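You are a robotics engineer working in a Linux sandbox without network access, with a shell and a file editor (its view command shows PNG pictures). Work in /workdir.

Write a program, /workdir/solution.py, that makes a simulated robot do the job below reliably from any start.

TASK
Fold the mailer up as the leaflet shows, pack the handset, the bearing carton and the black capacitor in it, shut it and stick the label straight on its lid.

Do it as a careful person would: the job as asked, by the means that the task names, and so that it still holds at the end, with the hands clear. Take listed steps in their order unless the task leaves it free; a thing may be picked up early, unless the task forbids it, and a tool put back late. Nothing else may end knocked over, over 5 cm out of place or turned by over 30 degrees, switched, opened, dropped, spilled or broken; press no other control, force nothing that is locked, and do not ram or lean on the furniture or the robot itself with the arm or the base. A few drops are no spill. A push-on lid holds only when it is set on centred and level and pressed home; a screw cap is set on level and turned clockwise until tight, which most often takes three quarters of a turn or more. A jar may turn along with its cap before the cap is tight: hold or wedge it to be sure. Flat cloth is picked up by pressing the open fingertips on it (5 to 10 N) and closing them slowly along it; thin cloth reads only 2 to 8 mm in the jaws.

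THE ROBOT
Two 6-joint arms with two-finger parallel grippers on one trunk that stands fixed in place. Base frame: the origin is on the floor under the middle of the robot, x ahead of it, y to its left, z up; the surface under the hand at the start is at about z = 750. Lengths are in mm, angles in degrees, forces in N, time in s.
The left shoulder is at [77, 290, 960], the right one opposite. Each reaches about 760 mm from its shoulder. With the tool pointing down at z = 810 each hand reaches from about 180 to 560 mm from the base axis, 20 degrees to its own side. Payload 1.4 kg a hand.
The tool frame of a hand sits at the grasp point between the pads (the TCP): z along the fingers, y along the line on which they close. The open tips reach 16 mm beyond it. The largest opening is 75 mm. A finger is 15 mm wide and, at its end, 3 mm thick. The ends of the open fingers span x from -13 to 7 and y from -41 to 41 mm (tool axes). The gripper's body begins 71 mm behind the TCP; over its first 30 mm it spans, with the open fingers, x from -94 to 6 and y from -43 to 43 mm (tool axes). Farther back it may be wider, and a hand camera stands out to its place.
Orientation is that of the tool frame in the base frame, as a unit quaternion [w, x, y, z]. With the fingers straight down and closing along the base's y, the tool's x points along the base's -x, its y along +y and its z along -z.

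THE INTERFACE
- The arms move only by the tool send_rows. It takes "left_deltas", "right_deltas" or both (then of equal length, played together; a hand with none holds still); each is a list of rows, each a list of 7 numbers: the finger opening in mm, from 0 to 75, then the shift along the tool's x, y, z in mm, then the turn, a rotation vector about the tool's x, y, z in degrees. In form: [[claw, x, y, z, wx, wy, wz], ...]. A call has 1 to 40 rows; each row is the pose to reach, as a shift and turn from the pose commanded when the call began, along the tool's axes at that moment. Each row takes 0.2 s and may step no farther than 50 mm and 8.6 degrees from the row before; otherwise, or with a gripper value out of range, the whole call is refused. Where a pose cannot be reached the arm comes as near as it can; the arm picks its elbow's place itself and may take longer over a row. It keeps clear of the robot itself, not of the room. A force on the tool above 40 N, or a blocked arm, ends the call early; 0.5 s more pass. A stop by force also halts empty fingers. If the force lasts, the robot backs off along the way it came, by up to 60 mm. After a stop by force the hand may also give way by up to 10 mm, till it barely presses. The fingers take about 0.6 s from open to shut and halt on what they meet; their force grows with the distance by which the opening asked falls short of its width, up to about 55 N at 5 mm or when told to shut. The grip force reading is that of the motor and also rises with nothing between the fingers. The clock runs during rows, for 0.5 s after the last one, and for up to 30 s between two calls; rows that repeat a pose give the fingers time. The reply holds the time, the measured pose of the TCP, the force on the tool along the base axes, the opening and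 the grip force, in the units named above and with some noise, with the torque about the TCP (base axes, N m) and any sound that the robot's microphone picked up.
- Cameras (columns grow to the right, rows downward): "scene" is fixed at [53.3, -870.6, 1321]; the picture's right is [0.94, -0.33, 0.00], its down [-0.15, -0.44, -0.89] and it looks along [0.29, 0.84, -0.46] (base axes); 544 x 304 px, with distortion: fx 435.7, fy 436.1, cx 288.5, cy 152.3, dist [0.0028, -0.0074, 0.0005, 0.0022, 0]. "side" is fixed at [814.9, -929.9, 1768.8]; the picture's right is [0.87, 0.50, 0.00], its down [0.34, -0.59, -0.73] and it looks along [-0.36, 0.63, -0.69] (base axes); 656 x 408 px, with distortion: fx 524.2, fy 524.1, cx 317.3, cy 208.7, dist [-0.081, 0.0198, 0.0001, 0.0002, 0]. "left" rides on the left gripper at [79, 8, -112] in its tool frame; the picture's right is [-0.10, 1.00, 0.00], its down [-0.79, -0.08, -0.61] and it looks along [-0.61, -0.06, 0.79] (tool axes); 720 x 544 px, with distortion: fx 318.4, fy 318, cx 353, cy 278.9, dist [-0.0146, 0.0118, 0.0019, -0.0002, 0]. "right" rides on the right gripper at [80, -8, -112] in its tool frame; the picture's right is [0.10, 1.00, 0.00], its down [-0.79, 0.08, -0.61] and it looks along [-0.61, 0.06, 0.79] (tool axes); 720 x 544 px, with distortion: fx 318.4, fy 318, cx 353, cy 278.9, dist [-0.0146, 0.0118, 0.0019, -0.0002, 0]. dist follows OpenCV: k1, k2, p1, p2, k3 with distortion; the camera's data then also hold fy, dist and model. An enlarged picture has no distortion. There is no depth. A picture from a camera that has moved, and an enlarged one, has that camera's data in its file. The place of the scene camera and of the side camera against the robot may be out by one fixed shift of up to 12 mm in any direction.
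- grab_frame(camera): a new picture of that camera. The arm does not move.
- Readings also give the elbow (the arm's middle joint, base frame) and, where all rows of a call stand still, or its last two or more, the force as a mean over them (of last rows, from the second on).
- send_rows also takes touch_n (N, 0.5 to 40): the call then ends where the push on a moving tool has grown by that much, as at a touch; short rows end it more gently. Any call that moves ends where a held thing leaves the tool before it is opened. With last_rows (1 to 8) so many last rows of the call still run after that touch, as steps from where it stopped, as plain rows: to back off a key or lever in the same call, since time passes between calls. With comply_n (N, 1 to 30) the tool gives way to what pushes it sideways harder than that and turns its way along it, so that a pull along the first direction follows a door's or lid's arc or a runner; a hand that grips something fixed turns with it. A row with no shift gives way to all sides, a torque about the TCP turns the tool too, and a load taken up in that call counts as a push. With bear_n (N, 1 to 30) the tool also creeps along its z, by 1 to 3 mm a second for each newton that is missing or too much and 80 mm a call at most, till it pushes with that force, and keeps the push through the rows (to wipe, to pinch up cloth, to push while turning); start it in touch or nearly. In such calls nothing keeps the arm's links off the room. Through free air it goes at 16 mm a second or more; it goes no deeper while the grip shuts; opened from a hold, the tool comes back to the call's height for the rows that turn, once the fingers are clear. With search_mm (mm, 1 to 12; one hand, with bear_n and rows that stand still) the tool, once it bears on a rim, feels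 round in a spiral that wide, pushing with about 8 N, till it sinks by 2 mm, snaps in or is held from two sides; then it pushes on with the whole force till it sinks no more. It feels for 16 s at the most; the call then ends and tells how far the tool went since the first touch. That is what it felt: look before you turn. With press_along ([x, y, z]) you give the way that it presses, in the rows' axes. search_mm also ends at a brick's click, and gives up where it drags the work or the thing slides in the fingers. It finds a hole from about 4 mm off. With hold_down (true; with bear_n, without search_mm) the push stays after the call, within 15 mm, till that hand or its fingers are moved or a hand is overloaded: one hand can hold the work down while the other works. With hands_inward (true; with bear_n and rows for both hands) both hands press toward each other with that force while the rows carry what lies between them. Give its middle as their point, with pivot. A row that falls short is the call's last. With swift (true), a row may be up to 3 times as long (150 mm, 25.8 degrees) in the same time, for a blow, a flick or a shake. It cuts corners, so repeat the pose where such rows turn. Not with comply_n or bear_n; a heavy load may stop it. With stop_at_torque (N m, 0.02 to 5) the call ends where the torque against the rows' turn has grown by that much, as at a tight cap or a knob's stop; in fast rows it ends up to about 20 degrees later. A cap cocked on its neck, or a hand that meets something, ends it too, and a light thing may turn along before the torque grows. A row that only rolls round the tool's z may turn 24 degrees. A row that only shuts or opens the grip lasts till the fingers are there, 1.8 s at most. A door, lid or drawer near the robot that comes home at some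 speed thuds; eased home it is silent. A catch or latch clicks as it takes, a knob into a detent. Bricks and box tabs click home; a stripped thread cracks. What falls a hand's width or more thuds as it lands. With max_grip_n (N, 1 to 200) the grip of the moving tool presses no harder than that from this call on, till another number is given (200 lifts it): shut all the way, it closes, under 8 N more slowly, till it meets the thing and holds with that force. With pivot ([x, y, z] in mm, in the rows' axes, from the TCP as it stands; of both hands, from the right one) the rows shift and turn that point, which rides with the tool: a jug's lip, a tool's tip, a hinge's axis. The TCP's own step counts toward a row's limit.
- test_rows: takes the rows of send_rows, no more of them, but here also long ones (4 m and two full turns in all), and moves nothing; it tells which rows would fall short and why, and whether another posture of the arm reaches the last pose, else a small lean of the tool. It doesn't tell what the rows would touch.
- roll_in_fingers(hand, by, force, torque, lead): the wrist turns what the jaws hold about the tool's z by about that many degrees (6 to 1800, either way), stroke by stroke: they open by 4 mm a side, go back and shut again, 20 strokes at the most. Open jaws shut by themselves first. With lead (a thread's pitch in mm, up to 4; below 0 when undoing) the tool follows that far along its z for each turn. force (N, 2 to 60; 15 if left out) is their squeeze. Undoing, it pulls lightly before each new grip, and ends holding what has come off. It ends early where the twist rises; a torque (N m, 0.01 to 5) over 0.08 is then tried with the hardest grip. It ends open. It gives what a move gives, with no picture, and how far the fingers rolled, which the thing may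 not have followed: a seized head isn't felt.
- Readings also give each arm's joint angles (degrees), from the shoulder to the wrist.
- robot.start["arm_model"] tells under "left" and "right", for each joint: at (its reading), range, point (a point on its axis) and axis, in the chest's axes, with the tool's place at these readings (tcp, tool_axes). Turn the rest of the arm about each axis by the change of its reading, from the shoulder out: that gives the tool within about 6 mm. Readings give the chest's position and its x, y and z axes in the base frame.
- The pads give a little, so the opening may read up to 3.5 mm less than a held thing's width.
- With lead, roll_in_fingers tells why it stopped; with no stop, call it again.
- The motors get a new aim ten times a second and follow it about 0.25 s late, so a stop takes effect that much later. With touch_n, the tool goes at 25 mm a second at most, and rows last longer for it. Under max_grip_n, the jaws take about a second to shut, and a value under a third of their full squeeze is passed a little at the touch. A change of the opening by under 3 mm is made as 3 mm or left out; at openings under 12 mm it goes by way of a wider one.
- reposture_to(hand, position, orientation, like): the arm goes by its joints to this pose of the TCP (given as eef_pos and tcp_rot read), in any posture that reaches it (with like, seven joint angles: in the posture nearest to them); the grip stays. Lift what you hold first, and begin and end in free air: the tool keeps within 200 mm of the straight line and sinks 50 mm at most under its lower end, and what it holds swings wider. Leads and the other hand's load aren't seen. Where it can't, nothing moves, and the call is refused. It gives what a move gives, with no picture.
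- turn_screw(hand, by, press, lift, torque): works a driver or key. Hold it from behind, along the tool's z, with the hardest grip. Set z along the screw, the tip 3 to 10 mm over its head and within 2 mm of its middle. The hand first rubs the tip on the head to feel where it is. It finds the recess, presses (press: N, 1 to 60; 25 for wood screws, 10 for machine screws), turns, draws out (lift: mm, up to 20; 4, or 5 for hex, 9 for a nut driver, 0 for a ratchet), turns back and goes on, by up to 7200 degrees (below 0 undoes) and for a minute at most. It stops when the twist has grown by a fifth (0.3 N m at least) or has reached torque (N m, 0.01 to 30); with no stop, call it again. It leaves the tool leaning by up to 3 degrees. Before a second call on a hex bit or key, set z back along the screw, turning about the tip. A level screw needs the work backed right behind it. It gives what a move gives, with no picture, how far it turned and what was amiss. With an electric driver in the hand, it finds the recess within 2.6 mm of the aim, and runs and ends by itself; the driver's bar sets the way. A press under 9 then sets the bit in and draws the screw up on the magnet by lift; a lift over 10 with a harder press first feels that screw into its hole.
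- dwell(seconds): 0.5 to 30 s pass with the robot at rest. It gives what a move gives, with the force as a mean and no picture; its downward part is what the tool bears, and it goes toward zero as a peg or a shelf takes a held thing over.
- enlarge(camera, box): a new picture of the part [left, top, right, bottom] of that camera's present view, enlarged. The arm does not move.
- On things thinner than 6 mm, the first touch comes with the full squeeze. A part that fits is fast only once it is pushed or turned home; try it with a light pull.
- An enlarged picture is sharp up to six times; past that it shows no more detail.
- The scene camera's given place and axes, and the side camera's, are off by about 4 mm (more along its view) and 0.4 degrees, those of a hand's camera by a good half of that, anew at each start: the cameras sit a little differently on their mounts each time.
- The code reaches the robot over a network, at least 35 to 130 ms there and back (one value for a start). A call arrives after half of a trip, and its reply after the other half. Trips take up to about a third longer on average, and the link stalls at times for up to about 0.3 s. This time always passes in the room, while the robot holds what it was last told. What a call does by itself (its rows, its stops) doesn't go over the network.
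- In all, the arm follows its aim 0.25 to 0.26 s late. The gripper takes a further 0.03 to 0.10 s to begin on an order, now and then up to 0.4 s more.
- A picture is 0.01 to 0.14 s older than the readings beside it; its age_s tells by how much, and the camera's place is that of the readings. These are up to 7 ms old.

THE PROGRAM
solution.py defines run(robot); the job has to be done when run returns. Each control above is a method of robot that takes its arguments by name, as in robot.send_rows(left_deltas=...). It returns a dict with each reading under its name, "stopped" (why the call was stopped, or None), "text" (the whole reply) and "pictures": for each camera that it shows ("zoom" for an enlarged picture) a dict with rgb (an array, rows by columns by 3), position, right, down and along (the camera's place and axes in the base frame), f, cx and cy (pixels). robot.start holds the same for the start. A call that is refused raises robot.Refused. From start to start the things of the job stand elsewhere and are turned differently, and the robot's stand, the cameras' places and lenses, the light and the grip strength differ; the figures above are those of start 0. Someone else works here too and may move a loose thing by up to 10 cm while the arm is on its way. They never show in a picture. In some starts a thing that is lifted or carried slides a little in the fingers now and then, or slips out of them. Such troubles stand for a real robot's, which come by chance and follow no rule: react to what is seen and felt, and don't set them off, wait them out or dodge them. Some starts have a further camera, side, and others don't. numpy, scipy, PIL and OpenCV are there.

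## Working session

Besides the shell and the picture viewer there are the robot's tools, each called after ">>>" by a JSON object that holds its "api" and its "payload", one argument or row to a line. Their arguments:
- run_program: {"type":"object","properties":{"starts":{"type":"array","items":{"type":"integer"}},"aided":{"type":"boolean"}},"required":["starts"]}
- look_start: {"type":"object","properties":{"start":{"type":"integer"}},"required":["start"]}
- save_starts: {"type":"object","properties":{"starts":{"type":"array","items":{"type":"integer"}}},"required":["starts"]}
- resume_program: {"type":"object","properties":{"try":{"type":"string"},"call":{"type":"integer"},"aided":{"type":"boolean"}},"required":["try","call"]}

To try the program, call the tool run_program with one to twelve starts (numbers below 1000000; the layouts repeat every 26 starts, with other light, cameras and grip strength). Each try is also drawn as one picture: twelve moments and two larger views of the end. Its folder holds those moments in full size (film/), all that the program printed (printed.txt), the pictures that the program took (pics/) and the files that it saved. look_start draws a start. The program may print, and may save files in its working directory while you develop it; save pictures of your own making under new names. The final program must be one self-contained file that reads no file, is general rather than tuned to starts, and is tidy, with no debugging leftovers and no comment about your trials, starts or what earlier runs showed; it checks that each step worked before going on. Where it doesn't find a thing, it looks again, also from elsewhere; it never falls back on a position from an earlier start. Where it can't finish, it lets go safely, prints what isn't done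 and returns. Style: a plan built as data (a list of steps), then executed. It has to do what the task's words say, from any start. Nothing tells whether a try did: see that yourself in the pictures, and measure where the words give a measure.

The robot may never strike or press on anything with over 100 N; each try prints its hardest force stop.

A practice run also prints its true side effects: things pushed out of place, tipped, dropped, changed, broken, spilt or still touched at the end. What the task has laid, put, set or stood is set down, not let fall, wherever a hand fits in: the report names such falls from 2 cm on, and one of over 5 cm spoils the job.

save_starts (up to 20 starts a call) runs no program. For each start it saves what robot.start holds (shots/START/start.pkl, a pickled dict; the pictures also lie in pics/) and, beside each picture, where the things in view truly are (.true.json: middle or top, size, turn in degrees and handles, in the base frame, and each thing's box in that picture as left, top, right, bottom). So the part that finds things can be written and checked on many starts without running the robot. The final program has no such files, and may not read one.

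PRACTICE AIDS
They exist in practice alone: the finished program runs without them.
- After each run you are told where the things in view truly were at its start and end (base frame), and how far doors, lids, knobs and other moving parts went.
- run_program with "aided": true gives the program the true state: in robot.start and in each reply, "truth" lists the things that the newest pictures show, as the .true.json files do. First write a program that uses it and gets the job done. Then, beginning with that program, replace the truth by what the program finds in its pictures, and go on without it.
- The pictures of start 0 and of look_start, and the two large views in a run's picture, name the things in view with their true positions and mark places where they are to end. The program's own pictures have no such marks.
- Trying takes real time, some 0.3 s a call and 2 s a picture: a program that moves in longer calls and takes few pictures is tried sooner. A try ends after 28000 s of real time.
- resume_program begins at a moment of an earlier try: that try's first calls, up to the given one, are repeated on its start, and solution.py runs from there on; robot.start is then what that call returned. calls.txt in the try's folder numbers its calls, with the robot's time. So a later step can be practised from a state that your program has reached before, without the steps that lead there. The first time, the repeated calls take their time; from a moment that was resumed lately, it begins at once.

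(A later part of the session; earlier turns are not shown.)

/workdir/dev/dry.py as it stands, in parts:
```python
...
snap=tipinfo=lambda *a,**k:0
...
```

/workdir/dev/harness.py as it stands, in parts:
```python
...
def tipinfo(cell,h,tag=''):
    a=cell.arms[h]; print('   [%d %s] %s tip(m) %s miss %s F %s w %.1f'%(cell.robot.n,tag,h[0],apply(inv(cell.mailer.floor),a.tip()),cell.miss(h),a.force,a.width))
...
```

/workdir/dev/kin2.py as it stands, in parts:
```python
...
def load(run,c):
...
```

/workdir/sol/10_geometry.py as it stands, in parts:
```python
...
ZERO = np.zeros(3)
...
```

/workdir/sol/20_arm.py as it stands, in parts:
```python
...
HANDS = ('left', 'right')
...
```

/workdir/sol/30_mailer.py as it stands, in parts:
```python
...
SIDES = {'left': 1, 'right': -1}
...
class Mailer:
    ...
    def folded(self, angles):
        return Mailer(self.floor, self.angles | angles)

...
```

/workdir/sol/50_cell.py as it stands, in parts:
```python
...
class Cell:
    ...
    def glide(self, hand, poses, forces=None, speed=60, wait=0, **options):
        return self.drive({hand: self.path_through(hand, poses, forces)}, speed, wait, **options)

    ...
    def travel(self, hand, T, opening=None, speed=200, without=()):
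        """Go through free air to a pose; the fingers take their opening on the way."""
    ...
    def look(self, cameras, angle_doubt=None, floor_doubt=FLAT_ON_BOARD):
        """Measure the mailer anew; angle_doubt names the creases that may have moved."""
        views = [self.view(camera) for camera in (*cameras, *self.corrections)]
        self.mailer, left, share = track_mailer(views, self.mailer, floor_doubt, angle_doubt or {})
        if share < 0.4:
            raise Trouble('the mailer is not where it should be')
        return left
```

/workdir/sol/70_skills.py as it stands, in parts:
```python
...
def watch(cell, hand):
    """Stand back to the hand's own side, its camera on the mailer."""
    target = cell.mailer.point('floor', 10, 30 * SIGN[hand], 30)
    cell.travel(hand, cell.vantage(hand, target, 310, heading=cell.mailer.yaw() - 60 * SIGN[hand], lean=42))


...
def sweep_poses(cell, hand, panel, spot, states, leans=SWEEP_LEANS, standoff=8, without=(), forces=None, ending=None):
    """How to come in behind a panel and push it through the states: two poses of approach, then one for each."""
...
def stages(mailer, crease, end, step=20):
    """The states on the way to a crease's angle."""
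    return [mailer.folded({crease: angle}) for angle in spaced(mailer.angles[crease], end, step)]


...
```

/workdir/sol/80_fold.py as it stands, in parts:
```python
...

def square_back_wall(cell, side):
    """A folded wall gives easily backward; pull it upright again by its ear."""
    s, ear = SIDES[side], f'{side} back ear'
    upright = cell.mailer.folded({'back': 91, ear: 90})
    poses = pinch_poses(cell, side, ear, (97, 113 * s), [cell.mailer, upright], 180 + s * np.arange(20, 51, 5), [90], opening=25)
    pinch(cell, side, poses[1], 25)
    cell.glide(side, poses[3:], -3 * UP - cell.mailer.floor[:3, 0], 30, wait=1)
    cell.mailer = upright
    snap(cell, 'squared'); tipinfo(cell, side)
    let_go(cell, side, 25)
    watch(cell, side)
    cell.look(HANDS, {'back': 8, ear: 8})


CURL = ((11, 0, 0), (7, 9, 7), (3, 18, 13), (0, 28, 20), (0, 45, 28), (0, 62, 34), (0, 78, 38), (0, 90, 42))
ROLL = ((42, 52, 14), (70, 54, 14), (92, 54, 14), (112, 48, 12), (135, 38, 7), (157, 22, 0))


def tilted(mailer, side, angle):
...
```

```bash
cd /workdir && cat mk.py dev/harness.py dev/dry.py dev/dry2.py dev/v.py dev/lib.py dev/tips.py; ls runs; nproc; free -g
```

```text
"""mk.py [final] [stop=K] [from=RUN:K] [extra.py ...] -> solution.py"""
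import sys,glob,pickle
a=sys.argv[1:]; out='\n\n'.join(open(f).read() for f in sorted(glob.glob('/workdir/sol/*.py')))
if 'final' not in a:
    o=dict(x.split('=') for x in a if '=' in x); R=None
    if 'from' in o:
        r,k=o['from'].split(':'); R=(r,int(k)); f=glob.glob('/workdir/runs/%s_*/ck%02d.pkl'%R)[0]
        print('resume try',f.split('/')[-2],'call',pickle.load(open(f,'rb'))['n'])
    out+=open('/workdir/dev/harness.py').read()+'\nRESUME=%r\nSTOP=%s\n'%(R,o.get('stop'))
    for x in a:
        if x.endswith('.py'): out+=open(x).read()
compile(out,'s','exec'); open('/workdir/solution.py','w').write(out)


# ======== dev harness
import pickle, time, traceback, glob, os
np.set_printoptions(precision=1, suppress=True, linewidth=220)
class Spy:
    def __init__(s, robot, n=0):
        s._r=robot; s.start=robot.start; s.Refused=robot.Refused; s.n=n; s.truth=robot.start.get('truth'); s.clock=0; s.pic=None; s.log=[]
    def __getattr__(s, name):
        f=getattr(s._r,name)
        def call(**k):
            r=f(**k); s.n+=1
            if r.get('truth') is not None: s.truth=r['truth']
            s.clock=r.get('clock',s.clock)
            if r.get('pictures'): s.pic=list(r['pictures'].values())[0]
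            if name=='send_rows':
                t=r['text'].split('clock')[0].strip()
                if t or r['stopped']: print('   TEXT',s.n,r['stopped'],t[:400])
                for key in r:
                    if 'sound' in key or 'heard' in key: print('   SOUND',s.n,key,r[key])
                s.log.append((s.n,{a:b for a,b in r.items() if a not in('pictures',)}))
            return r
        return call
def state_of(cell):
    d=dict(cell.__dict__); d.pop('robot'); d['arms']={h:dict(a.__dict__) for h,a in cell.arms.items()}
    d['mailer']=None if cell.mailer is None else (cell.mailer.floor,cell.mailer.angles); return d
def restore(cell,d):
    d=dict(d); arms={}
    for h,a in d['arms'].items(): arms[h]=Arm(h); arms[h].__dict__.update(a)
    d['arms']=arms; d['mailer']=d['mailer'] and Mailer(*d['mailer']); cell.__dict__.update(d)
TNAME={'front wall':'front','back wall':'back','lid':'lid','tuck flap':'tuck'}
def true_state(cell):
    fl=None; ang={}
    for t in cell.robot.truth or []:
        n=t['name']
        if n=='mailer': fl=(np.array(t['centre']),t['yaw']+90,t['tilt'])
        elif n.startswith('mailer ') and 'now' in t:
            k=n[7:]; k=TNAME.get(k,k).replace(' outer wall',' outer').replace(' inner wall',' inner').replace(' wall top',' top').replace(' lid wing',' wing'); ang[k]=t['now']
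    return fl,ang
def short(n): return ''.join(w[0] for w in n.split()).upper() if ' ' in n else n
def report(cell,tag=''):
    m=cell.mailer; fl,ang=true_state(cell); s='   [%d t%.0f %s]'%(cell.robot.n,cell.robot.clock,tag)
    if m is not None:
        s+=' M %s yaw %.1f'%(m.floor[:3,3],m.yaw())
        if fl is not None:
            W=getattr(cell,'to_world',np.eye(4)); s+=' (true %s %.0f tilt %s)'%(apply(W,fl[0]),wrap(fl[1]+yaw_of(W)),fl[2])
        s+=' '+' '.join('%s %.0f/%s'%(short(n),m.angles.get(n,-999),'%.0f'%ang[n] if n in ang else '?') for n in list(CREASES)+[k for k in ang if k not in CREASES] if abs(m.angles.get(n,9))>2.5 or abs(ang.get(n,0))>2.5)
    print(s)
def tipinfo(cell,h,tag=''):
    a=cell.arms[h]; print('   [%d %s] %s tip(m) %s miss %s F %s w %.1f'%(cell.robot.n,tag,h[0],apply(inv(cell.mailer.floor),a.tip()),cell.miss(h),a.force,a.width))
_view=Cell.view
def spy_view(cell,camera):
    v=_view(cell,camera)
    if isinstance(cell.robot,Spy):
        st=state_of(cell); st.pop('fixed')
        pickle.dump(dict(pic=cell.robot.pic,camera=v.camera,clear=np.packbits(v.clear),name=camera,state=st,truth=cell.robot.truth),open('v%04d.pkl'%cell.robot.n,'wb'))
    return v
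Cell.view=spy_view
def snap(cell,tag='',cams=('scene','side')):
    for c in cams:
        if c in HANDS or c in cell.fixed: cell.view(c)
    report(cell,tag)
def run(robot):
    k0=0
    if RESUME:
        run_,k0=RESUME; ck=pickle.load(open(glob.glob('/workdir/runs/%s_*/ck%02d.pkl'%(run_,k0))[0],'rb'))
        cell=Cell.__new__(Cell); restore(cell,ck['state']); cell.robot=Spy(robot,ck['n'])
    else: cell=Cell(Spy(robot))
    for k,(what,action,*args) in list(enumerate(PLAN))[k0:STOP]:
        t=time.time(); c=time.process_time(); print('== %d %s (call %d)'%(k,what,cell.robot.n))
        try: action(cell,*args)
        except Exception as e:
            print('FAILED',repr(e)); print(''.join(traceback.format_exc().splitlines(True)[-9:-1:2]))
            try: snap(cell,'fail',('scene','side','left','right'))
            except Exception as e: print(repr(e))
            break
        finally: pickle.dump(cell.robot.log,open('log.pkl','wb'))
        if action is calibrate_arms:
            fl,_=true_state(cell)
            if fl is not None: cell.to_world=cell.mailer.floor@inv(lying(fl[0][0],fl[0][1],fl[1]))
        report(cell,'real %.0f cpu %.0f'%(time.time()-t,time.process_time()-c))
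        pickle.dump(dict(state=state_of(cell),n=cell.robot.n),open('ck%02d.pkl'%(k+1),'wb'))
# dry.py first_step last_step layouts...   kinematic dry run without physics or pictures
exec(open('/workdir/dev/lib.py').read())
class Fake:
    n=0; clock=0; truth=None
    def __init__(s,st): s.start=st; s.T={h:rpose(st,h) for h in HANDS}; s.w={h:75 for h in HANDS}
    def reply(s):
        r={'stopped':None,'text':''}
        for h in HANDS:
            q=Rotation.from_matrix(s.T[h][:3,:3]).as_quat(); r[h+'_eef_pos']=s.T[h][:3,3]; r[h+'_tcp_rot']=q[[3,0,1,2]]; r[h+'_gripper_width']=s.w[h]; r[h+'_ft_force']=[0,0,0]
        return r
    def test_rows(s,**k): return {'text':'every row'}
    def dwell(s,seconds): s.clock+=seconds; return s.reply()
    def send_rows(s,**k):
        s.n+=1
        for h in HANDS:
            if h+'_deltas' in k:
                rows=k[h+'_deltas']; P=[np.eye(4)]+[pose(d[1:4],turn(d[4:7])) for d in rows]
                g=np.array([gap(a,b) for a,b in zip(P,P[1:])]); assert (g.max(0)<(50,8.6)).all(),g
                s.T[h]=s.T[h]@P[-1]; s.w[h]=rows[-1][0]; n=len(rows)
        s.clock+=.2*n+.7
        return s.reply()
def fake_cell(s):
    T=things(s); c=Cell(Fake(start(s))); M=T['mailer']; c.mailer=Mailer(lying(*M['centre'][:2],M['yaw']+90)); L=T['label']['centre']
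    c.label=pose(L); c.edge=L[0]-178.; c.unseen=np.zeros((0,3))
    c.items={n:pose((*T[n]['centre'][:2],BOARD_Z),rz(T[n]['yaw']+(90 if n=='handset' else 0))) for n in ITEMS}
    for h in ('right','left'): park(c,h)
    return c
Cell.look=lambda s,cams,ad=None,floor_doubt=None,**k:{n:0 for n in ad or {}}
snap=tipinfo=lambda *a,**k:0
Cell.miss=lambda s,h:np.zeros(3)
def describe(T,M=None):
    z=T[:3,2]; lean=np.degrees(np.arccos(-z[2])); hd=np.degrees(np.arctan2(z[1],z[0])) if lean>1 else 0
    return 'h%.0f l%.0f s%.0f'%(hd,lean,yaw_of(pose(rotation=aim(hd,lean,0).T@T[:3,:3]))*-1)
_choose=Cell.choose; SHOTS=[]
def choose(s,hand,options,place,scenes,opening=0,change=None,penalties=0.,forces=None):
    k=dict(change=change,penalties=penalties,forces=forces)
    a=s.arms[hand]; O=np.broadcast_to(opening,len(scenes))
    try: P=_choose(s,hand,options,place,scenes,opening,**k)
    except Trouble:
        if VERBOSE:
            pen=np.broadcast_to(k.get('penalties',0.),(len(scenes),len(options)))
            for j,c in enumerate(scenes):
                Ts=[T for i,o in enumerate(options) if np.isfinite(pen[j,i]) for T in [place(o,j)] if T is not None]
                R=[(s.room(hand,q,c,O[j],True),joint_margin(q),T) for T in Ts for q in [a.readings_for(T)] if joint_margin(q)>3]; R.sort(key=lambda r:-r[0])
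                print('      scene',j,'allowed',len(Ts),'reach',len(R),'room',sum(r[0]>3 for r in R),['%s r%.0f m%.0f'%(describe(r[2]),r[0],r[1]) for r in R[:4]])
        raise
    if VERBOSE:
        print('    ',hand[0],' | '.join('%s r%.0f m%.0f'%(describe(T),s.room(hand,a.readings_for(T),c,o,True),joint_margin(a.readings_for(T))) for T,c,o in zip(P,scenes,O)))
    SHOTS.append([(hand,T,c,o) for T,c,o in zip(P,scenes,O)])
    return P
Cell.choose=choose
def draw(c,hand,T,cloud,opening,eye=(-500,-600,600),centre=None,W=500,f=1100):
    a=c.arms[hand]; centre=c.mailer.floor[:3,3]+(0,0,70) if centre is None else centre; z=-unit(eye); x=unit(np.cross(z,UP)); C=pose(centre+eye,np.array([x,np.cross(z,x),z]).T)
    v=View.__new__(View); v.camera=C; v.focal=np.array([f,f]); v.centre=np.array([W/2,W*.4]); v.lens=np.zeros(5); im=np.full((int(W*.8),W,3),255,np.uint8)
    for P,col in ((SHELF,(200,200,200)),(cloud,(40,110,190)),(spaced((c.edge,-500,762),(c.edge,500,762),4),(0,160,0))):
        for u in v.project(P): cv2.circle(im,(int(u[0]),int(u[1])),1,col,-1)
    for part in a.shape(opening).parts: cv2.polylines(im,[cv2.convexHull(v.project(apply(T,part)).astype(np.int32))],True,(0,0,0),1)
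    cv2.polylines(im,[v.project(np.array([F[:3,3] for F in a.frames(a.readings_for(T))[:5]])).astype(np.int32)],False,(200,0,0),2)
    return im
VERBOSE=False
def dry(s,k0,k1,prepare=None):
    c=fake_cell(s); t=time.time()
    if prepare: prepare(c)
    for k,(what,action,*args) in list(enumerate(PLAN))[k0:k1+1]:
        if VERBOSE: print('  ',k,what)
        try: action(c,*args)
        except Trouble as e:
            print(s,'FAILED',k,what,e,[f.name for f in traceback.extract_tb(e.__traceback__)][1:]); return c
    print(s,'ok t%.0f cpu %.0f'%(c.robot.clock,time.time()-t),c.mailer.floor[:3,3],round(c.mailer.yaw())); return c
if __name__=='__main__':
    L=[int(a) for a in sys.argv[3:]] or range(26); VERBOSE=len(L)<4
    for s in L: dry(s,int(sys.argv[1]),int(sys.argv[2]))
# dry2.py run ck last [extra.py]: kinematic dry run from a checkpoint
import sys
args=sys.argv[1:]; __name__='x'
exec(open('/workdir/dev/dry.py').read())
for f in args[3:]: exec(open(f).read())
VERBOSE=True
c=load_cell(args[0],int(args[1])); c.robot=Fake(start(4)); c.robot.T={h:a.command for h,a in c.arms.items()}; c.robot.w={h:a.width for h,a in c.arms.items()}
for k,(what,action,*a) in list(enumerate(PLAN))[int(args[1]):int(args[2])+1]:
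    t=time.time(); print('  ',k,what)
    try: action(c,*a)
    except Trouble as e:
        print('FAILED',k,what,e,[f.name for f in traceback.extract_tb(e.__traceback__)][1:]); break
    print('      cpu %.0f t %.0f'%(time.time()-t,c.robot.clock))
# v.py run cols width [o] n n n-m ...   (o: overlay belief)
exec(open('/workdir/dev/lib.py').read())
r=sys.argv[1]; a=sys.argv[4:]; N=view_numbers(r); sel=[]
for x in a:
    if x=='o': continue
    if x.startswith('-'): sel+=N[int(x):]
    elif '-' in x: lo,hi=map(int,x.split('-')); sel+=[n for n in N if lo<=n<=hi]
    else: sel.append(int(x))
ims=[]
for n in sel:
    v,c=load_view(r,n); ims.append(label_im(overlay(v,c.mailer) if 'o' in a else v.raw[:,:,::-1].copy(),'%d %s'%(n,v.name)))
sheet(ims,int(sys.argv[2]),int(sys.argv[3])); print(sel)
import glob,pickle,json,sys,time
for f in sorted(glob.glob('/workdir/sol/*.py')): exec(compile(open(f).read(),f,'exec'))
np.set_printoptions(precision=2,suppress=True,linewidth=200)
def things(s):
    T={}
    for f in glob.glob(f'/workdir/shots/{s}/pics/*.true.json'):
        for t in json.load(open(f))['things']: T[t['name']]=t
    return T
def start(s): return pickle.load(open(f'/workdir/shots/{s}/start.pkl','rb'))
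def rpose(r,h):
    w,x,y,z=r[h+'_tcp_rot']; return pose(r[h+'_eef_pos'],Rotation.from_quat([x,y,z,w]).as_matrix())
def overlay(v,m,path=None):
    im=(v.rgb[:,:,::-1]*(0.6+0.4*v.clear[...,None])).clip(0,255).astype(np.uint8).copy()
    pts,px,n,pan,bk=expected_edges(v,m)
    for u,b in zip(px,bk): cv2.circle(im,(int(round(u[0]*4)),int(round(u[1]*4))),4,(255,0,0) if b else (0,0,255),-1,8,2)
    if path: cv2.imwrite(path,im)
    return im
exec(open('/workdir/dev/harness.py').read().split('def run(robot)')[0].replace('Cell.view=spy_view',''))
np.set_printoptions(precision=1,suppress=True,linewidth=200)
def rundir(r): return glob.glob('/workdir/runs/%s*'%r)[0]
def load_cell(r,k):
    c=Cell.__new__(Cell); restore(c,pickle.load(open(rundir(r)+'/ck%02d.pkl'%k,'rb'))['state']); return c
def load_view(r,n):
    d=pickle.load(open(rundir(r)+'/v%04d.pkl'%n,'rb')); v=View(d['pic'],d['camera'],(1,.2) if d['name'] in HANDS else (1,.08))
    v.clear=np.unpackbits(d['clear'])[:v.clear.size].reshape(v.clear.shape); c=Cell.__new__(Cell); restore(c,d['state']); v.name=d['name']; v.raw=d['pic']['rgb']
    class R: truth=d['truth']
    c.robot=R; return v,c
def view_numbers(r): return sorted(int(f[-8:-4]) for f in glob.glob(rundir(r)+'/v*.pkl'))
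def sheet(ims,cols,W,path='/workdir/dev/m.png'):
    ims=[cv2.resize(i,(W,int(i.shape[0]*W/i.shape[1])),interpolation=cv2.INTER_AREA) for i in ims]; rows=[]
    for i in range(0,len(ims),cols):
        r=ims[i:i+cols]; H=max(a.shape[0] for a in r)
        rows.append(np.hstack([np.pad(a,((0,H-a.shape[0]),(0,0),(0,0))) for a in r]+[np.zeros((H,W,3),np.uint8)]*(cols-len(r))))
    cv2.imwrite(path,np.vstack(rows))
def label_im(im,t):
    im=np.ascontiguousarray(im); cv2.putText(im,t,(4,24),0,.8,(0,0,255),2); return im
# tips.py run ck first last : tip positions (mailer frame of the checkpoint) after each call
exec(open('/workdir/dev/lib.py').read())
c=load_cell(sys.argv[1],int(sys.argv[2]))
for n,r in pickle.load(open(rundir(sys.argv[1])+'/log.pkl','rb')):
    if int(sys.argv[3])<=n<=int(sys.argv[4]):
        c.note(r); s='%d t%.1f'%(n,r['clock'])
        for h,a in c.arms.items():
            T=inv(c.mailer.floor)@a.tool(); z=T[:3,2]
            s+=' | %s h%.0f l%.0f w%.0f F%s'%(apply(T,TIP).round(),np.degrees(np.arctan2(z[1],z[0])),np.degrees(np.arccos(-z[2])),a.width,a.force.round())
        print(s)
003_start0
004_start0
005_start0
006_start0
007_start0
007_start4
008_start0
009_start0
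010_start0
011_start0
012_start4
013_start4
014_start4
015_start4
016_start4
017_start0
018_start4
019_start4
020_start4
021_start4
022_start4
023_start0
024_start0
025_start0
025_start4
026_start4
027_start4
028_start4
029_start4
030_start4
031_start4
032_start4
033_start4
034_start4
035_start4
036_start4
037_start4
2
               total        used        free      shared  buff/cache   available
Mem:               3           0           3           0           0           3
Swap:              0           0           0
```

```bash
cd /workdir && cat runs/036_start4/printed.txt | cut -c1-330 | tail -60; echo ------; cat runs/037_start4/printed.txt | cut -c1-300 | tail; python3 dev/v.py 036 3 520 -9
```

```text
== 12 fold the left back ear in (call 254)
   [268 t290 force 1.9 of 1.2] M [443.   -3.8 762.3] yaw 4.9 (true [442.8  -2.  763. ] 5 tilt 0) front 84/86 back 86/75 lid 3/? LFE -7/-7 LBE 150/144 RFE -7/-7
   [268 ] l tip(m) [35.4 54.4 20.9] miss [-1.4 -0.1 -2.3] F [ 1.2 -0.5 -0.5] w 0.0
   [268 ] r tip(m) [-58.7 -20.6  33.2] miss [-1.  -0.1  3. ] F [-1.1 -1.5 16.8] w 1.7
   [277 t300 real 118 cpu 3] M [443.1  -2.3 762.2] yaw 4.9 (true [443.8  -2.  763. ] 5 tilt 0) front 84/86 back 75/75 lid 3/? LFE -7/-7 LBE 87/85 RFE -7/-7
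== 13 fold the left front ear in (call 277)
   [291 t317 force 0.1 of 1.2] M [443.1  -2.3 762.2] yaw 4.9 (true [443.8  -2.  763. ] 5 tilt 0) front 84/86 back 75/75 lid 3/? LFE 150/151 LBE 87/85 RFE -7/-7
   [291 ] l tip(m) [-35.5  55.6  17.2] miss [ 1.5 -0.6  2. ] F [-0.1  0.7 -0.7] w 0.0
   [291 ] r tip(m) [-58.5 -21.7  33.6] miss [-1.2 -0.6  3. ] F [-1.9 -2.8 15.4] w 1.7
   [300 t327 real 113 cpu 5] M [443.5  -1.5 762.2] yaw 4.9 (true [443.8  -1.  763. ] 5 tilt 0) front 84/86 back 74/75 lid 3/? LFE 90/89 LBE 87/85 RFE -7/-7
== 14 square the back wall (call 300)
FAILED Trouble('the left hand has no room for its work')
    ~~~~~^^^^^^^^^^^^^^^^^^^^^^^^^^^^^^^^^^^^^^^^^^^^^^^^^^^^^^^^^^
    poses = sweep_poses(cell, hand, panel, spot, states, forces=forces)
    poses = cell.choose(hand, range(len(rotations)), place, scenes, change=swivel_costs(rotations), penalties=penalties,
  File "solution.py", line 925, in choose

   [304 t327 fail] M [443.5  -1.5 762.2] yaw 4.9 (true [443.8  -1.  763. ] 5 tilt 0) front 84/86 back 74/75 lid 3/? LFE 90/89 LBE 87/85 RFE -7/-7
------
== 14 square the back wall (call 300)
FAILED Trouble('the left hand has no room for its work')
    poses = pinch_poses(cell, side, ear, (97, 113 * s), [cell.mailer, upright], 180 + s * np.arange(20, 51, 5), [90], opening=25)
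    return cell.choose(hand, range(len(options)), place, scenes, [opening] * first + [5] * (len(states) - first),
                       np.array(change), np.array([abs(bend - cell.mailer.angles[panel]) / 20 for _, _, bend in options]))
  File "solution.py", line 925, in choose

   [304 t0 fail] M [443.5  -1.5 762.2] yaw 4.9 (true [443.8  -1.  763. ] 5 tilt 0) front 84/86 back 74/75 lid 3/? LFE 90/89 LBE 87/85 RFE -7/-7
[291, 297, 298, 299, 300, 301, 302, 303, 304]
```

View /workdir/start0/pics/000_side.png

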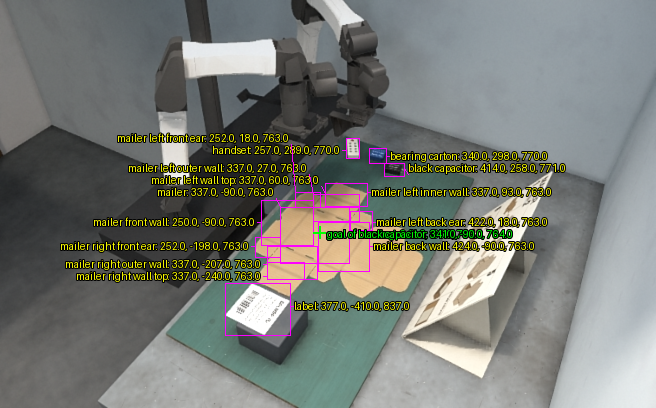

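View /workdir/dev/m.png

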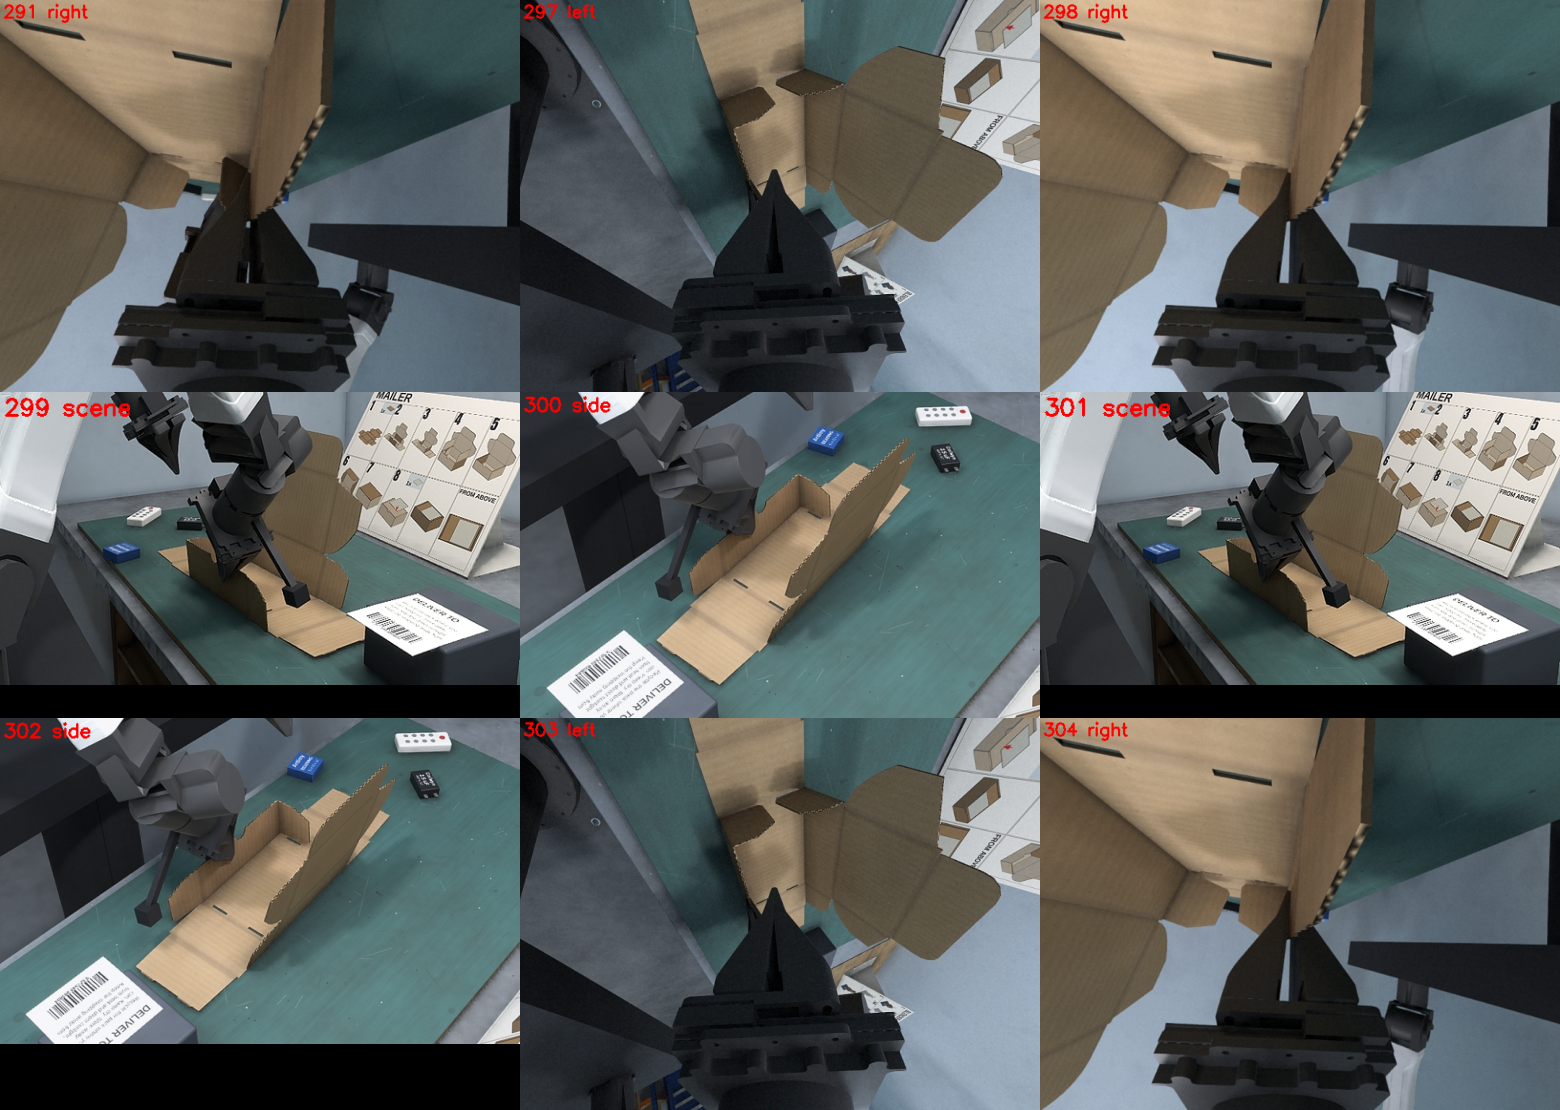

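```bash
cd /workdir && python3 - <<'E'
import re
p='sol/80_fold.py'; s=open(p).read()
a=s.index('def square_back_wall'); b=s.index('CURL = ')
s=s[:a]+'''def square_back_wall(cell, side):
    """A folded wall gives easily backward; push it upright again by the lid's wing."""
    wing = f'{side} wing'
    states = stages(cell.mailer, 'back', 95, 10)
    forces = [1.2 * state.poses[wing][:3, 2] for state in states]
    poses = sweep_poses(cell, side, wing, (180, 100 * SIDES[side]), states, (45, 57, 70), forces=forces)
    cell.travel(side, poses[0], 0)
    cell.glide(side, poses[1:3])
    cell.glide(side, poses[3:], forces[1:], 40, wait=0.6)
    cell.mailer = states[-1]
    snap(cell, 'squared'); tipinfo(cell, side)
    cell.glide(side, poses[-2::-1], ZERO)
    cell.mailer = cell.mailer.folded({'back': 86})
    watch(cell, side)
    cell.look(HANDS, {'back': 6, 'lid': 5, wing: 8})


'''+s[b:]
open(p,'w').write(s)
E
python3 dev/dry2.py 036 14 15
```

```text
   14 square the back wall
     l h-85 l70 s120 r17 m19 | h-85 l70 s120 r11 m19 | h-85 l70 s120 r21 m20 | h-85 l70 s120 r21 m20 | h-85 l70 s120 r20 m20 | h-85 l70 s120 r20 m20
      cpu 1 t 14
   15 roll the left wall in
     l h-14 l38 s23 r16 m55 | h-14 l38 s23 r11 m56 | h-14 l38 s23 r12 m55 | h-11 l37 s20 r10 m56 | h-5 l36 s12 r10 m59 | h5 l36 s0 r9 m63 | h5 l36 s0 r8 m60
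     l h-85 l57 s90 r19 m32 | h-85 l57 s90 r8 m32 | h-85 l57 s90 r20 m32 | h-85 l57 s90 r24 m32 | h-85 l57 s90 r29 m32 | h-85 l57 s90 r30 m32 | h-85 l57 s90 r30 m32 | h-85 l57 s90 r19 m33 | h-55 l45 s60 r22 m55 | h-25 l45 s30 r25 m50
      cpu 2 t 44
```

```bash
cd /workdir && python3 mk.py from=036:14
```

```text
resume try 036_start4 call 300
```

>>> {"api": "resume_program", "payload": {
  "try": "036_start4",
  "call": 300,
  "aided": true
}}

```text
start 4: the program ran to its end; ended at 385 s after 81 calls; force stops 0; side effects: post box front is still touched; picture: runs/038_start4/film.png
truly, at the start (base frame, mm): mailer middle [437.0, 10.0, 763.0], turned -90.0 degrees; handset middle [420.0, 396.0, 770.0], turned -44.0 degrees; mailer inside top [441.0, 10.0, 764.0], turned -90.0 degrees; bearing carton middle [320.0, 214.0, 770.0], turned 106.0 degrees; black capacitor middle [486.0, 304.0, 771.0], turned -36.0 degrees; label middle [477.0, -310.0, 837.0], turned -90.0 degrees; mailer right front ear middle [352.0, -98.0, 763.0], turned to -0.0 degrees (shut 90.0, open 0.0); mailer front wall middle [350.0, 10.0, 763.0], turned to 0.0 degrees (shut 90.0, open 0.0); mailer left front ear middle [352.0, 118.0, 763.0], turned to -0.0 degrees (shut 90.0, open 0.0); mailer left inner wall middle [437.0, 193.0, 763.0], turned to -0.0 degrees (shut 90.0, open 0.0); mailer left wall top middle [437.0, 160.0, 763.0], turned to -0.0 degrees (shut 90.0, open 0.0); mailer left outer wall middle [437.0, 127.0, 763.0], turned to 0.0 degrees (shut 90.0, open 0.0); mailer right outer wall middle [437.0, -107.0, 763.0], turned to 0.0 degrees (shut 90.0, open 0.0); mailer right wall top middle [437.0, -140.0, 763.0], turned to -0.0 degrees (shut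 90.0, open 0.0); mailer right inner wall middle [437.0, -173.0, 763.0], turned to -0.0 degrees (shut 90.0, open 0.0); mailer left back ear middle [522.0, 118.0, 763.0], turned to 0.0 degrees (shut 90.0, open 0.0)
truly, at the end (base frame, mm): mailer middle [448.0, -6.0, 763.0], turned -86.0 degrees; handset middle [420.0, 396.0, 770.0], turned -44.0 degrees; mailer inside top [452.0, -6.0, 764.0], turned -86.0 degrees; bearing carton middle [320.0, 214.0, 770.0], turned 106.0 degrees; black capacitor middle [486.0, 304.0, 771.0], turned -36.0 degrees; label middle [477.0, -310.0, 837.0], turned -90.0 degrees; mailer front wall middle [391.0, -11.0, 794.0], turned to 87.0 degrees (shut 90.0, open 0.0); mailer right front ear middle [396.0, -119.0, 792.0], turned to -6.9 degrees (shut 90.0, open 0.0); mailer left lid wing middle [500.0, 99.0, 881.0], turned to 1.9 degrees (shut 90.0, open 0.0); mailer right outer wall middle [457.0, -123.0, 764.0], turned to 0.9 degrees (shut 90.0, open 0.0); mailer left front ear middle [409.0, 75.0, 794.0], turned to 89.5 degrees (shut 90.0, open 0.0); mailer back wall middle [506.0, -2.0, 794.0], turned to 86.0 degrees (shut 90.0, open 0.0); mailer left inner wall middle [442.0, 74.0, 795.0], turned to 98.3 degrees (shut 90.0, open 0.0); mailer left wall top middle [442.0, 77.0, 825.0], turned to 81.0 degrees (shut 90.0, open 0.0); mailer left outer wall middle [442.0, 79.0, 794.0], turned to 89.6 degrees (shut 90.0, open 0.0); mailer right wall top middle [459.0, -156.0, 764.0], turned to 1.2 degrees (shut 90.0, open 0.0)
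truly, parts that move: mailer right front ear turns from 90 (shut) to 0 (open) degrees: -0 at the start, -7 to -0 on the way, -6.9 at the end; mailer front wall turns from 90 (shut) to 0 (open) degrees: 0 at the start, 0 to 88.2 on the way, 87 at the end; mailer left front ear turns from 90 (shut) to 0 (open) degrees: -0 at the start, -0 to 90.6 on the way, 89.5 at the end; mailer left inner wall turns from 90 (shut) to 0 (open) degrees: -0 at the start, -0 to 103.6 on the way, 98.3 at the end; mailer left wall top turns from 90 (shut) to 0 (open) degrees: -0 at the start, -0 to 100.2 on the way, 81 at the end; mailer left outer wall turns from 90 (shut) to 0 (open) degrees: 0 at the start, 0 to 90.4 on the way, 89.6 at the end; mailer right outer wall turns from 90 (shut) to 0 (open) degrees: 0 at the start, 0 to 1.9 on the way, 0.9 at the end; mailer right wall top turns from 90 (shut) to 0 (open) degrees: -0 at the start, -0 to 4.2 on the way, 1.2 at the end
4/86 back 87/87 lid 3/4 LFE 90/89 LBE 87/? RFE -7/-7
== 15 roll the left wall in (call 317)
   [342 t363 upright] M [443.4  -2.6 762.2] yaw 4.9 (true [441.8  -9.  763. ] 4 tilt 0) front 84/87 back 87/? lid 3/4 LFE 90/90 LBE 87/90 LO 90/90 LT 21/18 LI 21/13 RFE -7/-7
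   [342 ] l tip(m) [-4.  67.7 92.7] miss [ 4.3 -3.7  6.5] F [3. 1. 1.] w 0.0
   [346 t365 roll 0] M [443.4  -2.6 762.2] yaw 4.9 (true [441.8  -9.  763. ] 4 tilt 0) front 84/87 back 87/? lid 3/4 LFE 90/91 LBE 87/90 LO 90/90 LT 21/32 LI 21/12 RFE -7/-7
   [346 ] l tip(m) [-5.  75.2 93.9] miss [ 3.8 14.1 -1. ] F [-2.5  2.3  1.4] w 52.3
   [350 t367 roll 1] M [443.4  -2.6 762.2] yaw 4.9 (true [441.8  -9.  763. ] 4 tilt 0) front 84/87 back 87/? lid 3/4 LFE 90/90 LBE 87/90 LO 90/90 LT 35/58 LI 35/13 RFE -7/-7
   [350 ] l tip(m) [-5.7 63.4 76.2] miss [ 4.5 12.6  1.9] F [-2.2  2.   1.4] w 52.3
   [354 t369 roll 2] M [443.4  -2.6 762.2] yaw 4.9 (true [441.8  -9.  763. ] 4 tilt 0) front 84/87 back 87/85 lid 3/? LFE 90/89 LBE 87/89 LO 90/89 LT 46/86 LI 46/12 RFE -7/-7
   [354 ] l tip(m) [-7.3 63.9 56.3] miss [6.6 7.  7.3] F [-0.2  1.8  0.6] w 55.2
   [358 t370 roll 3] M [443.4  -2.6 762.2] yaw 4.9 (true [441.8  -9.  763. ] 4 tilt 0) front 84/87 back 87/85 lid 3/? LFE 90/89 LBE 87/89 LO 90/88 LT 56/90 LI 56/33 RFE -7/-7
   [358 ] l tip(m) [-6.8 66.5 42.6] miss [6.7 1.6 8.7] F [-0.4  0.4  2.7] w 48.5
   [362 t372 roll 4] M [443.4  -2.6 762.2] yaw 4.9 (true [441.8  -9.  763. ] 4 tilt 0) front 84/87 back 87/86 lid 3/? LFE 90/89 LBE 87/89 LO 90/89 LT 68/99 LI 68/40 RFE -7/-7
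   [362 ] l tip(m) [-4.9 66.5 33.5] miss [4.6 2.8 5.1] F [-1.5  1.4  0.7] w 37.9
   [366 t373 roll 5] M [443.4  -2.6 762.2] yaw 4.9 (true [441.8  -9.  763. ] 4 tilt 0) front 84/87 back 87/86 lid 3/? LFE 90/89 LBE 87/90 LO 90/89 LT 78/100 LI 78/60 RFE -7/-7
   [366 ] l tip(m) [-4.3 70.  24.3] miss [4.1 2.6 5.2] F [-1.8  0.2  1.3] w 21.8
   [371 t377 squeezed] M [443.4  -2.6 762.2] yaw 4.9 (true [441.8  -9.  763. ] 4 tilt 0) front 84/87 back 87/86 lid 3/? LFE 90/90 LBE 87/90 LO 90/90 LT 90/77 LI 90/104 RFE -7/-7
   [371 ] l tip(m) [-3.  78.6 22.9] miss [ 2.4  5.2 -2.9] F [-1.4 -1.   7.7] w 6.0
   [381 t384 free] M [443.4  -2.6 762.2] yaw 4.9 (true [441.8  -8.  763. ] 4 tilt 0) front 84/87 back 87/86 lid 3/? LFE 90/90 LBE 87/? LO 90/90 LT 90/81 LI 90/98 RFE -7/-7
   [381 t384 real 216 cpu 4] M [443.4  -2.6 762.2] yaw 4.9 (true [441.8  -8.  763. ] 4 tilt 0) front 84/87 back 87/86 lid 3/? LFE 90/90 LBE 87/? LO 90/90 LT 90/81 LI 90/98 RFE -7/-7
```

```bash
cd /workdir && head -12 runs/038_start4/printed.txt | cut -c1-260; grep -n -i "click\|SOUND\|TEXT" runs/038_start4/printed.txt | head; python3 dev/v.py 038 3 520 -6; python3 - <<'E'
import pickle
for n,r in pickle.load(open('/workdir/runs/038_start4/log.pkl','rb'))[-6:]: print(n, r['text'][-260:].replace('\n',' | '))
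E
```

```text
== 14 square the back wall (call 300)
   [309 t338 squared] M [443.5  -1.5 762.2] yaw 4.9 (true [443.8  -1.  765. ] 5 tilt 3) front 84/88 back 95/92 lid 3/6 LFE 90/89 LBE 87/85 LW 2/4 RFE -7/-7
   [309 ] l tip(m) [ 46.7  99.7 121.3] miss [1.4 0.7 2.8] F [ 2.5  1.1 -1. ] w 0.0
   [317 t343 real 85 cpu 2] M [443.4  -2.6 762.2] yaw 4.9 (true [443.8  -1.  763. ] 5 tilt 0) front 84/86 back 87/87 lid 3/4 LFE 90/89 LBE 87/? RFE -7/-7
== 15 roll the left wall in (call 317)
   [342 t363 upright] M [443.4  -2.6 762.2] yaw 4.9 (true [441.8  -9.  763. ] 4 tilt 0) front 84/87 back 87/? lid 3/4 LFE 90/90 LBE 87/90 LO 90/90 LT 21/18 LI 21/13 RFE -7/-7
   [342 ] l tip(m) [-4.  67.7 92.7] miss [ 4.3 -3.7  6.5] F [3. 1. 1.] w 0.0
   [346 t365 roll 0] M [443.4  -2.6 762.2] yaw 4.9 (true [441.8  -9.  763. ] 4 tilt 0) front 84/87 back 87/? lid 3/4 LFE 90/91 LBE 87/90 LO 90/90 LT 21/32 LI 21/12 RFE -7/-7
   [346 ] l tip(m) [-5.  75.2 93.9] miss [ 3.8 14.1 -1. ] F [-2.5  2.3  1.4] w 52.3
   [350 t367 roll 1] M [443.4  -2.6 762.2] yaw 4.9 (true [441.8  -9.  763. ] 4 tilt 0) front 84/87 back 87/? lid 3/4 LFE 90/90 LBE 87/90 LO 90/90 LT 35/58 LI 35/13 RFE -7/-7
   [350 ] l tip(m) [-5.7 63.4 76.2] miss [ 4.5 12.6  1.9] F [-2.2  2.   1.4] w 52.3
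   [354 t369 roll 2] M [443.4  -2.6 762.2] yaw 4.9 (true [441.8  -9.  763. ] 4 tilt 0) front 84/87 back 87/85 lid 3/? LFE 90/89 LBE 87/89 LO 90/89 LT 46/86 LI 46/12 RFE -7/-7
[370, 371, 378, 379, 380, 381]
360 s: [26.8, 29.9, 0.0, 115.3, 11.3, 49.4, -56.1] | right_elbow: [194.8, -231.9, 1189.0] | left joints allow a turn about the tool's z of: [160.0, -80.0] | chest position: [-0.4, -0.1, 960.0] | chest axes: [[1.0, 0.0, 0.0003], [0.0, 1.0, 0.0001], [-0.0003, -0.0001, 1.0]]
364 s: [26.8, 29.9, 0.0, 115.3, 11.2, 49.4, -56.1] | right_elbow: [194.8, -231.9, 1189.0] | left joints allow a turn about the tool's z of: [160.0, -80.0] | chest position: [-0.4, -0.1, 960.0] | chest axes: [[1.0, 0.0, 0.0003], [0.0, 1.0, 0.0001], [-0.0003, -0.0001, 1.0]]
368 s: [26.8, 30.0, 0.0, 115.2, 11.2, 49.4, -56.1] | right_elbow: [196.0, -232.0, 1189.0] | left joints allow a turn about the tool's z of: [160.0, -80.0] | chest position: [-0.5, -0.1, 960.0] | chest axes: [[1.0, 0.0, 0.0004], [0.0, 1.0, 0.0001], [-0.0004, -0.0001, 1.0]]
373 s: [26.8, 30.0, 0.0, 115.2, 11.2, 49.4, -56.1] | right_elbow: [196.0, -232.0, 1189.0] | left joints allow a turn about the tool's z of: [160.0, -80.0] | chest position: [-0.4, -0.1, 960.0] | chest axes: [[1.0, 0.0, 0.0003], [0.0, 1.0, 0.0001], [-0.0003, -0.0001, 1.0]]
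375 s: [26.8, 30.0, 0.0, 115.2, 11.2, 49.4, -56.1] | right_elbow: [196.0, -232.0, 1189.0] | left joints allow a turn about the tool's z of: [170.0, -70.0] | chest position: [-0.4, -0.1, 960.0] | chest axes: [[1.0, 0.0, 0.0003], [0.0, 1.0, 0.0001], [-0.0003, -0.0001, 1.0]]
377 : [26.8, 30.0, 0.0, 115.2, 11.1, 49.4, -56.1] | right_elbow: [196.2, -230.9, 1189.1] | left joints allow a turn about the tool's z of: [110.0, -130.0] | chest position: [-0.4, -0.1, 960.0] | chest axes: [[1.0, 0.0, 0.0002], [0.0, 1.0, 0.0001], [-0.0002, -0.0001, 1.0]]
```

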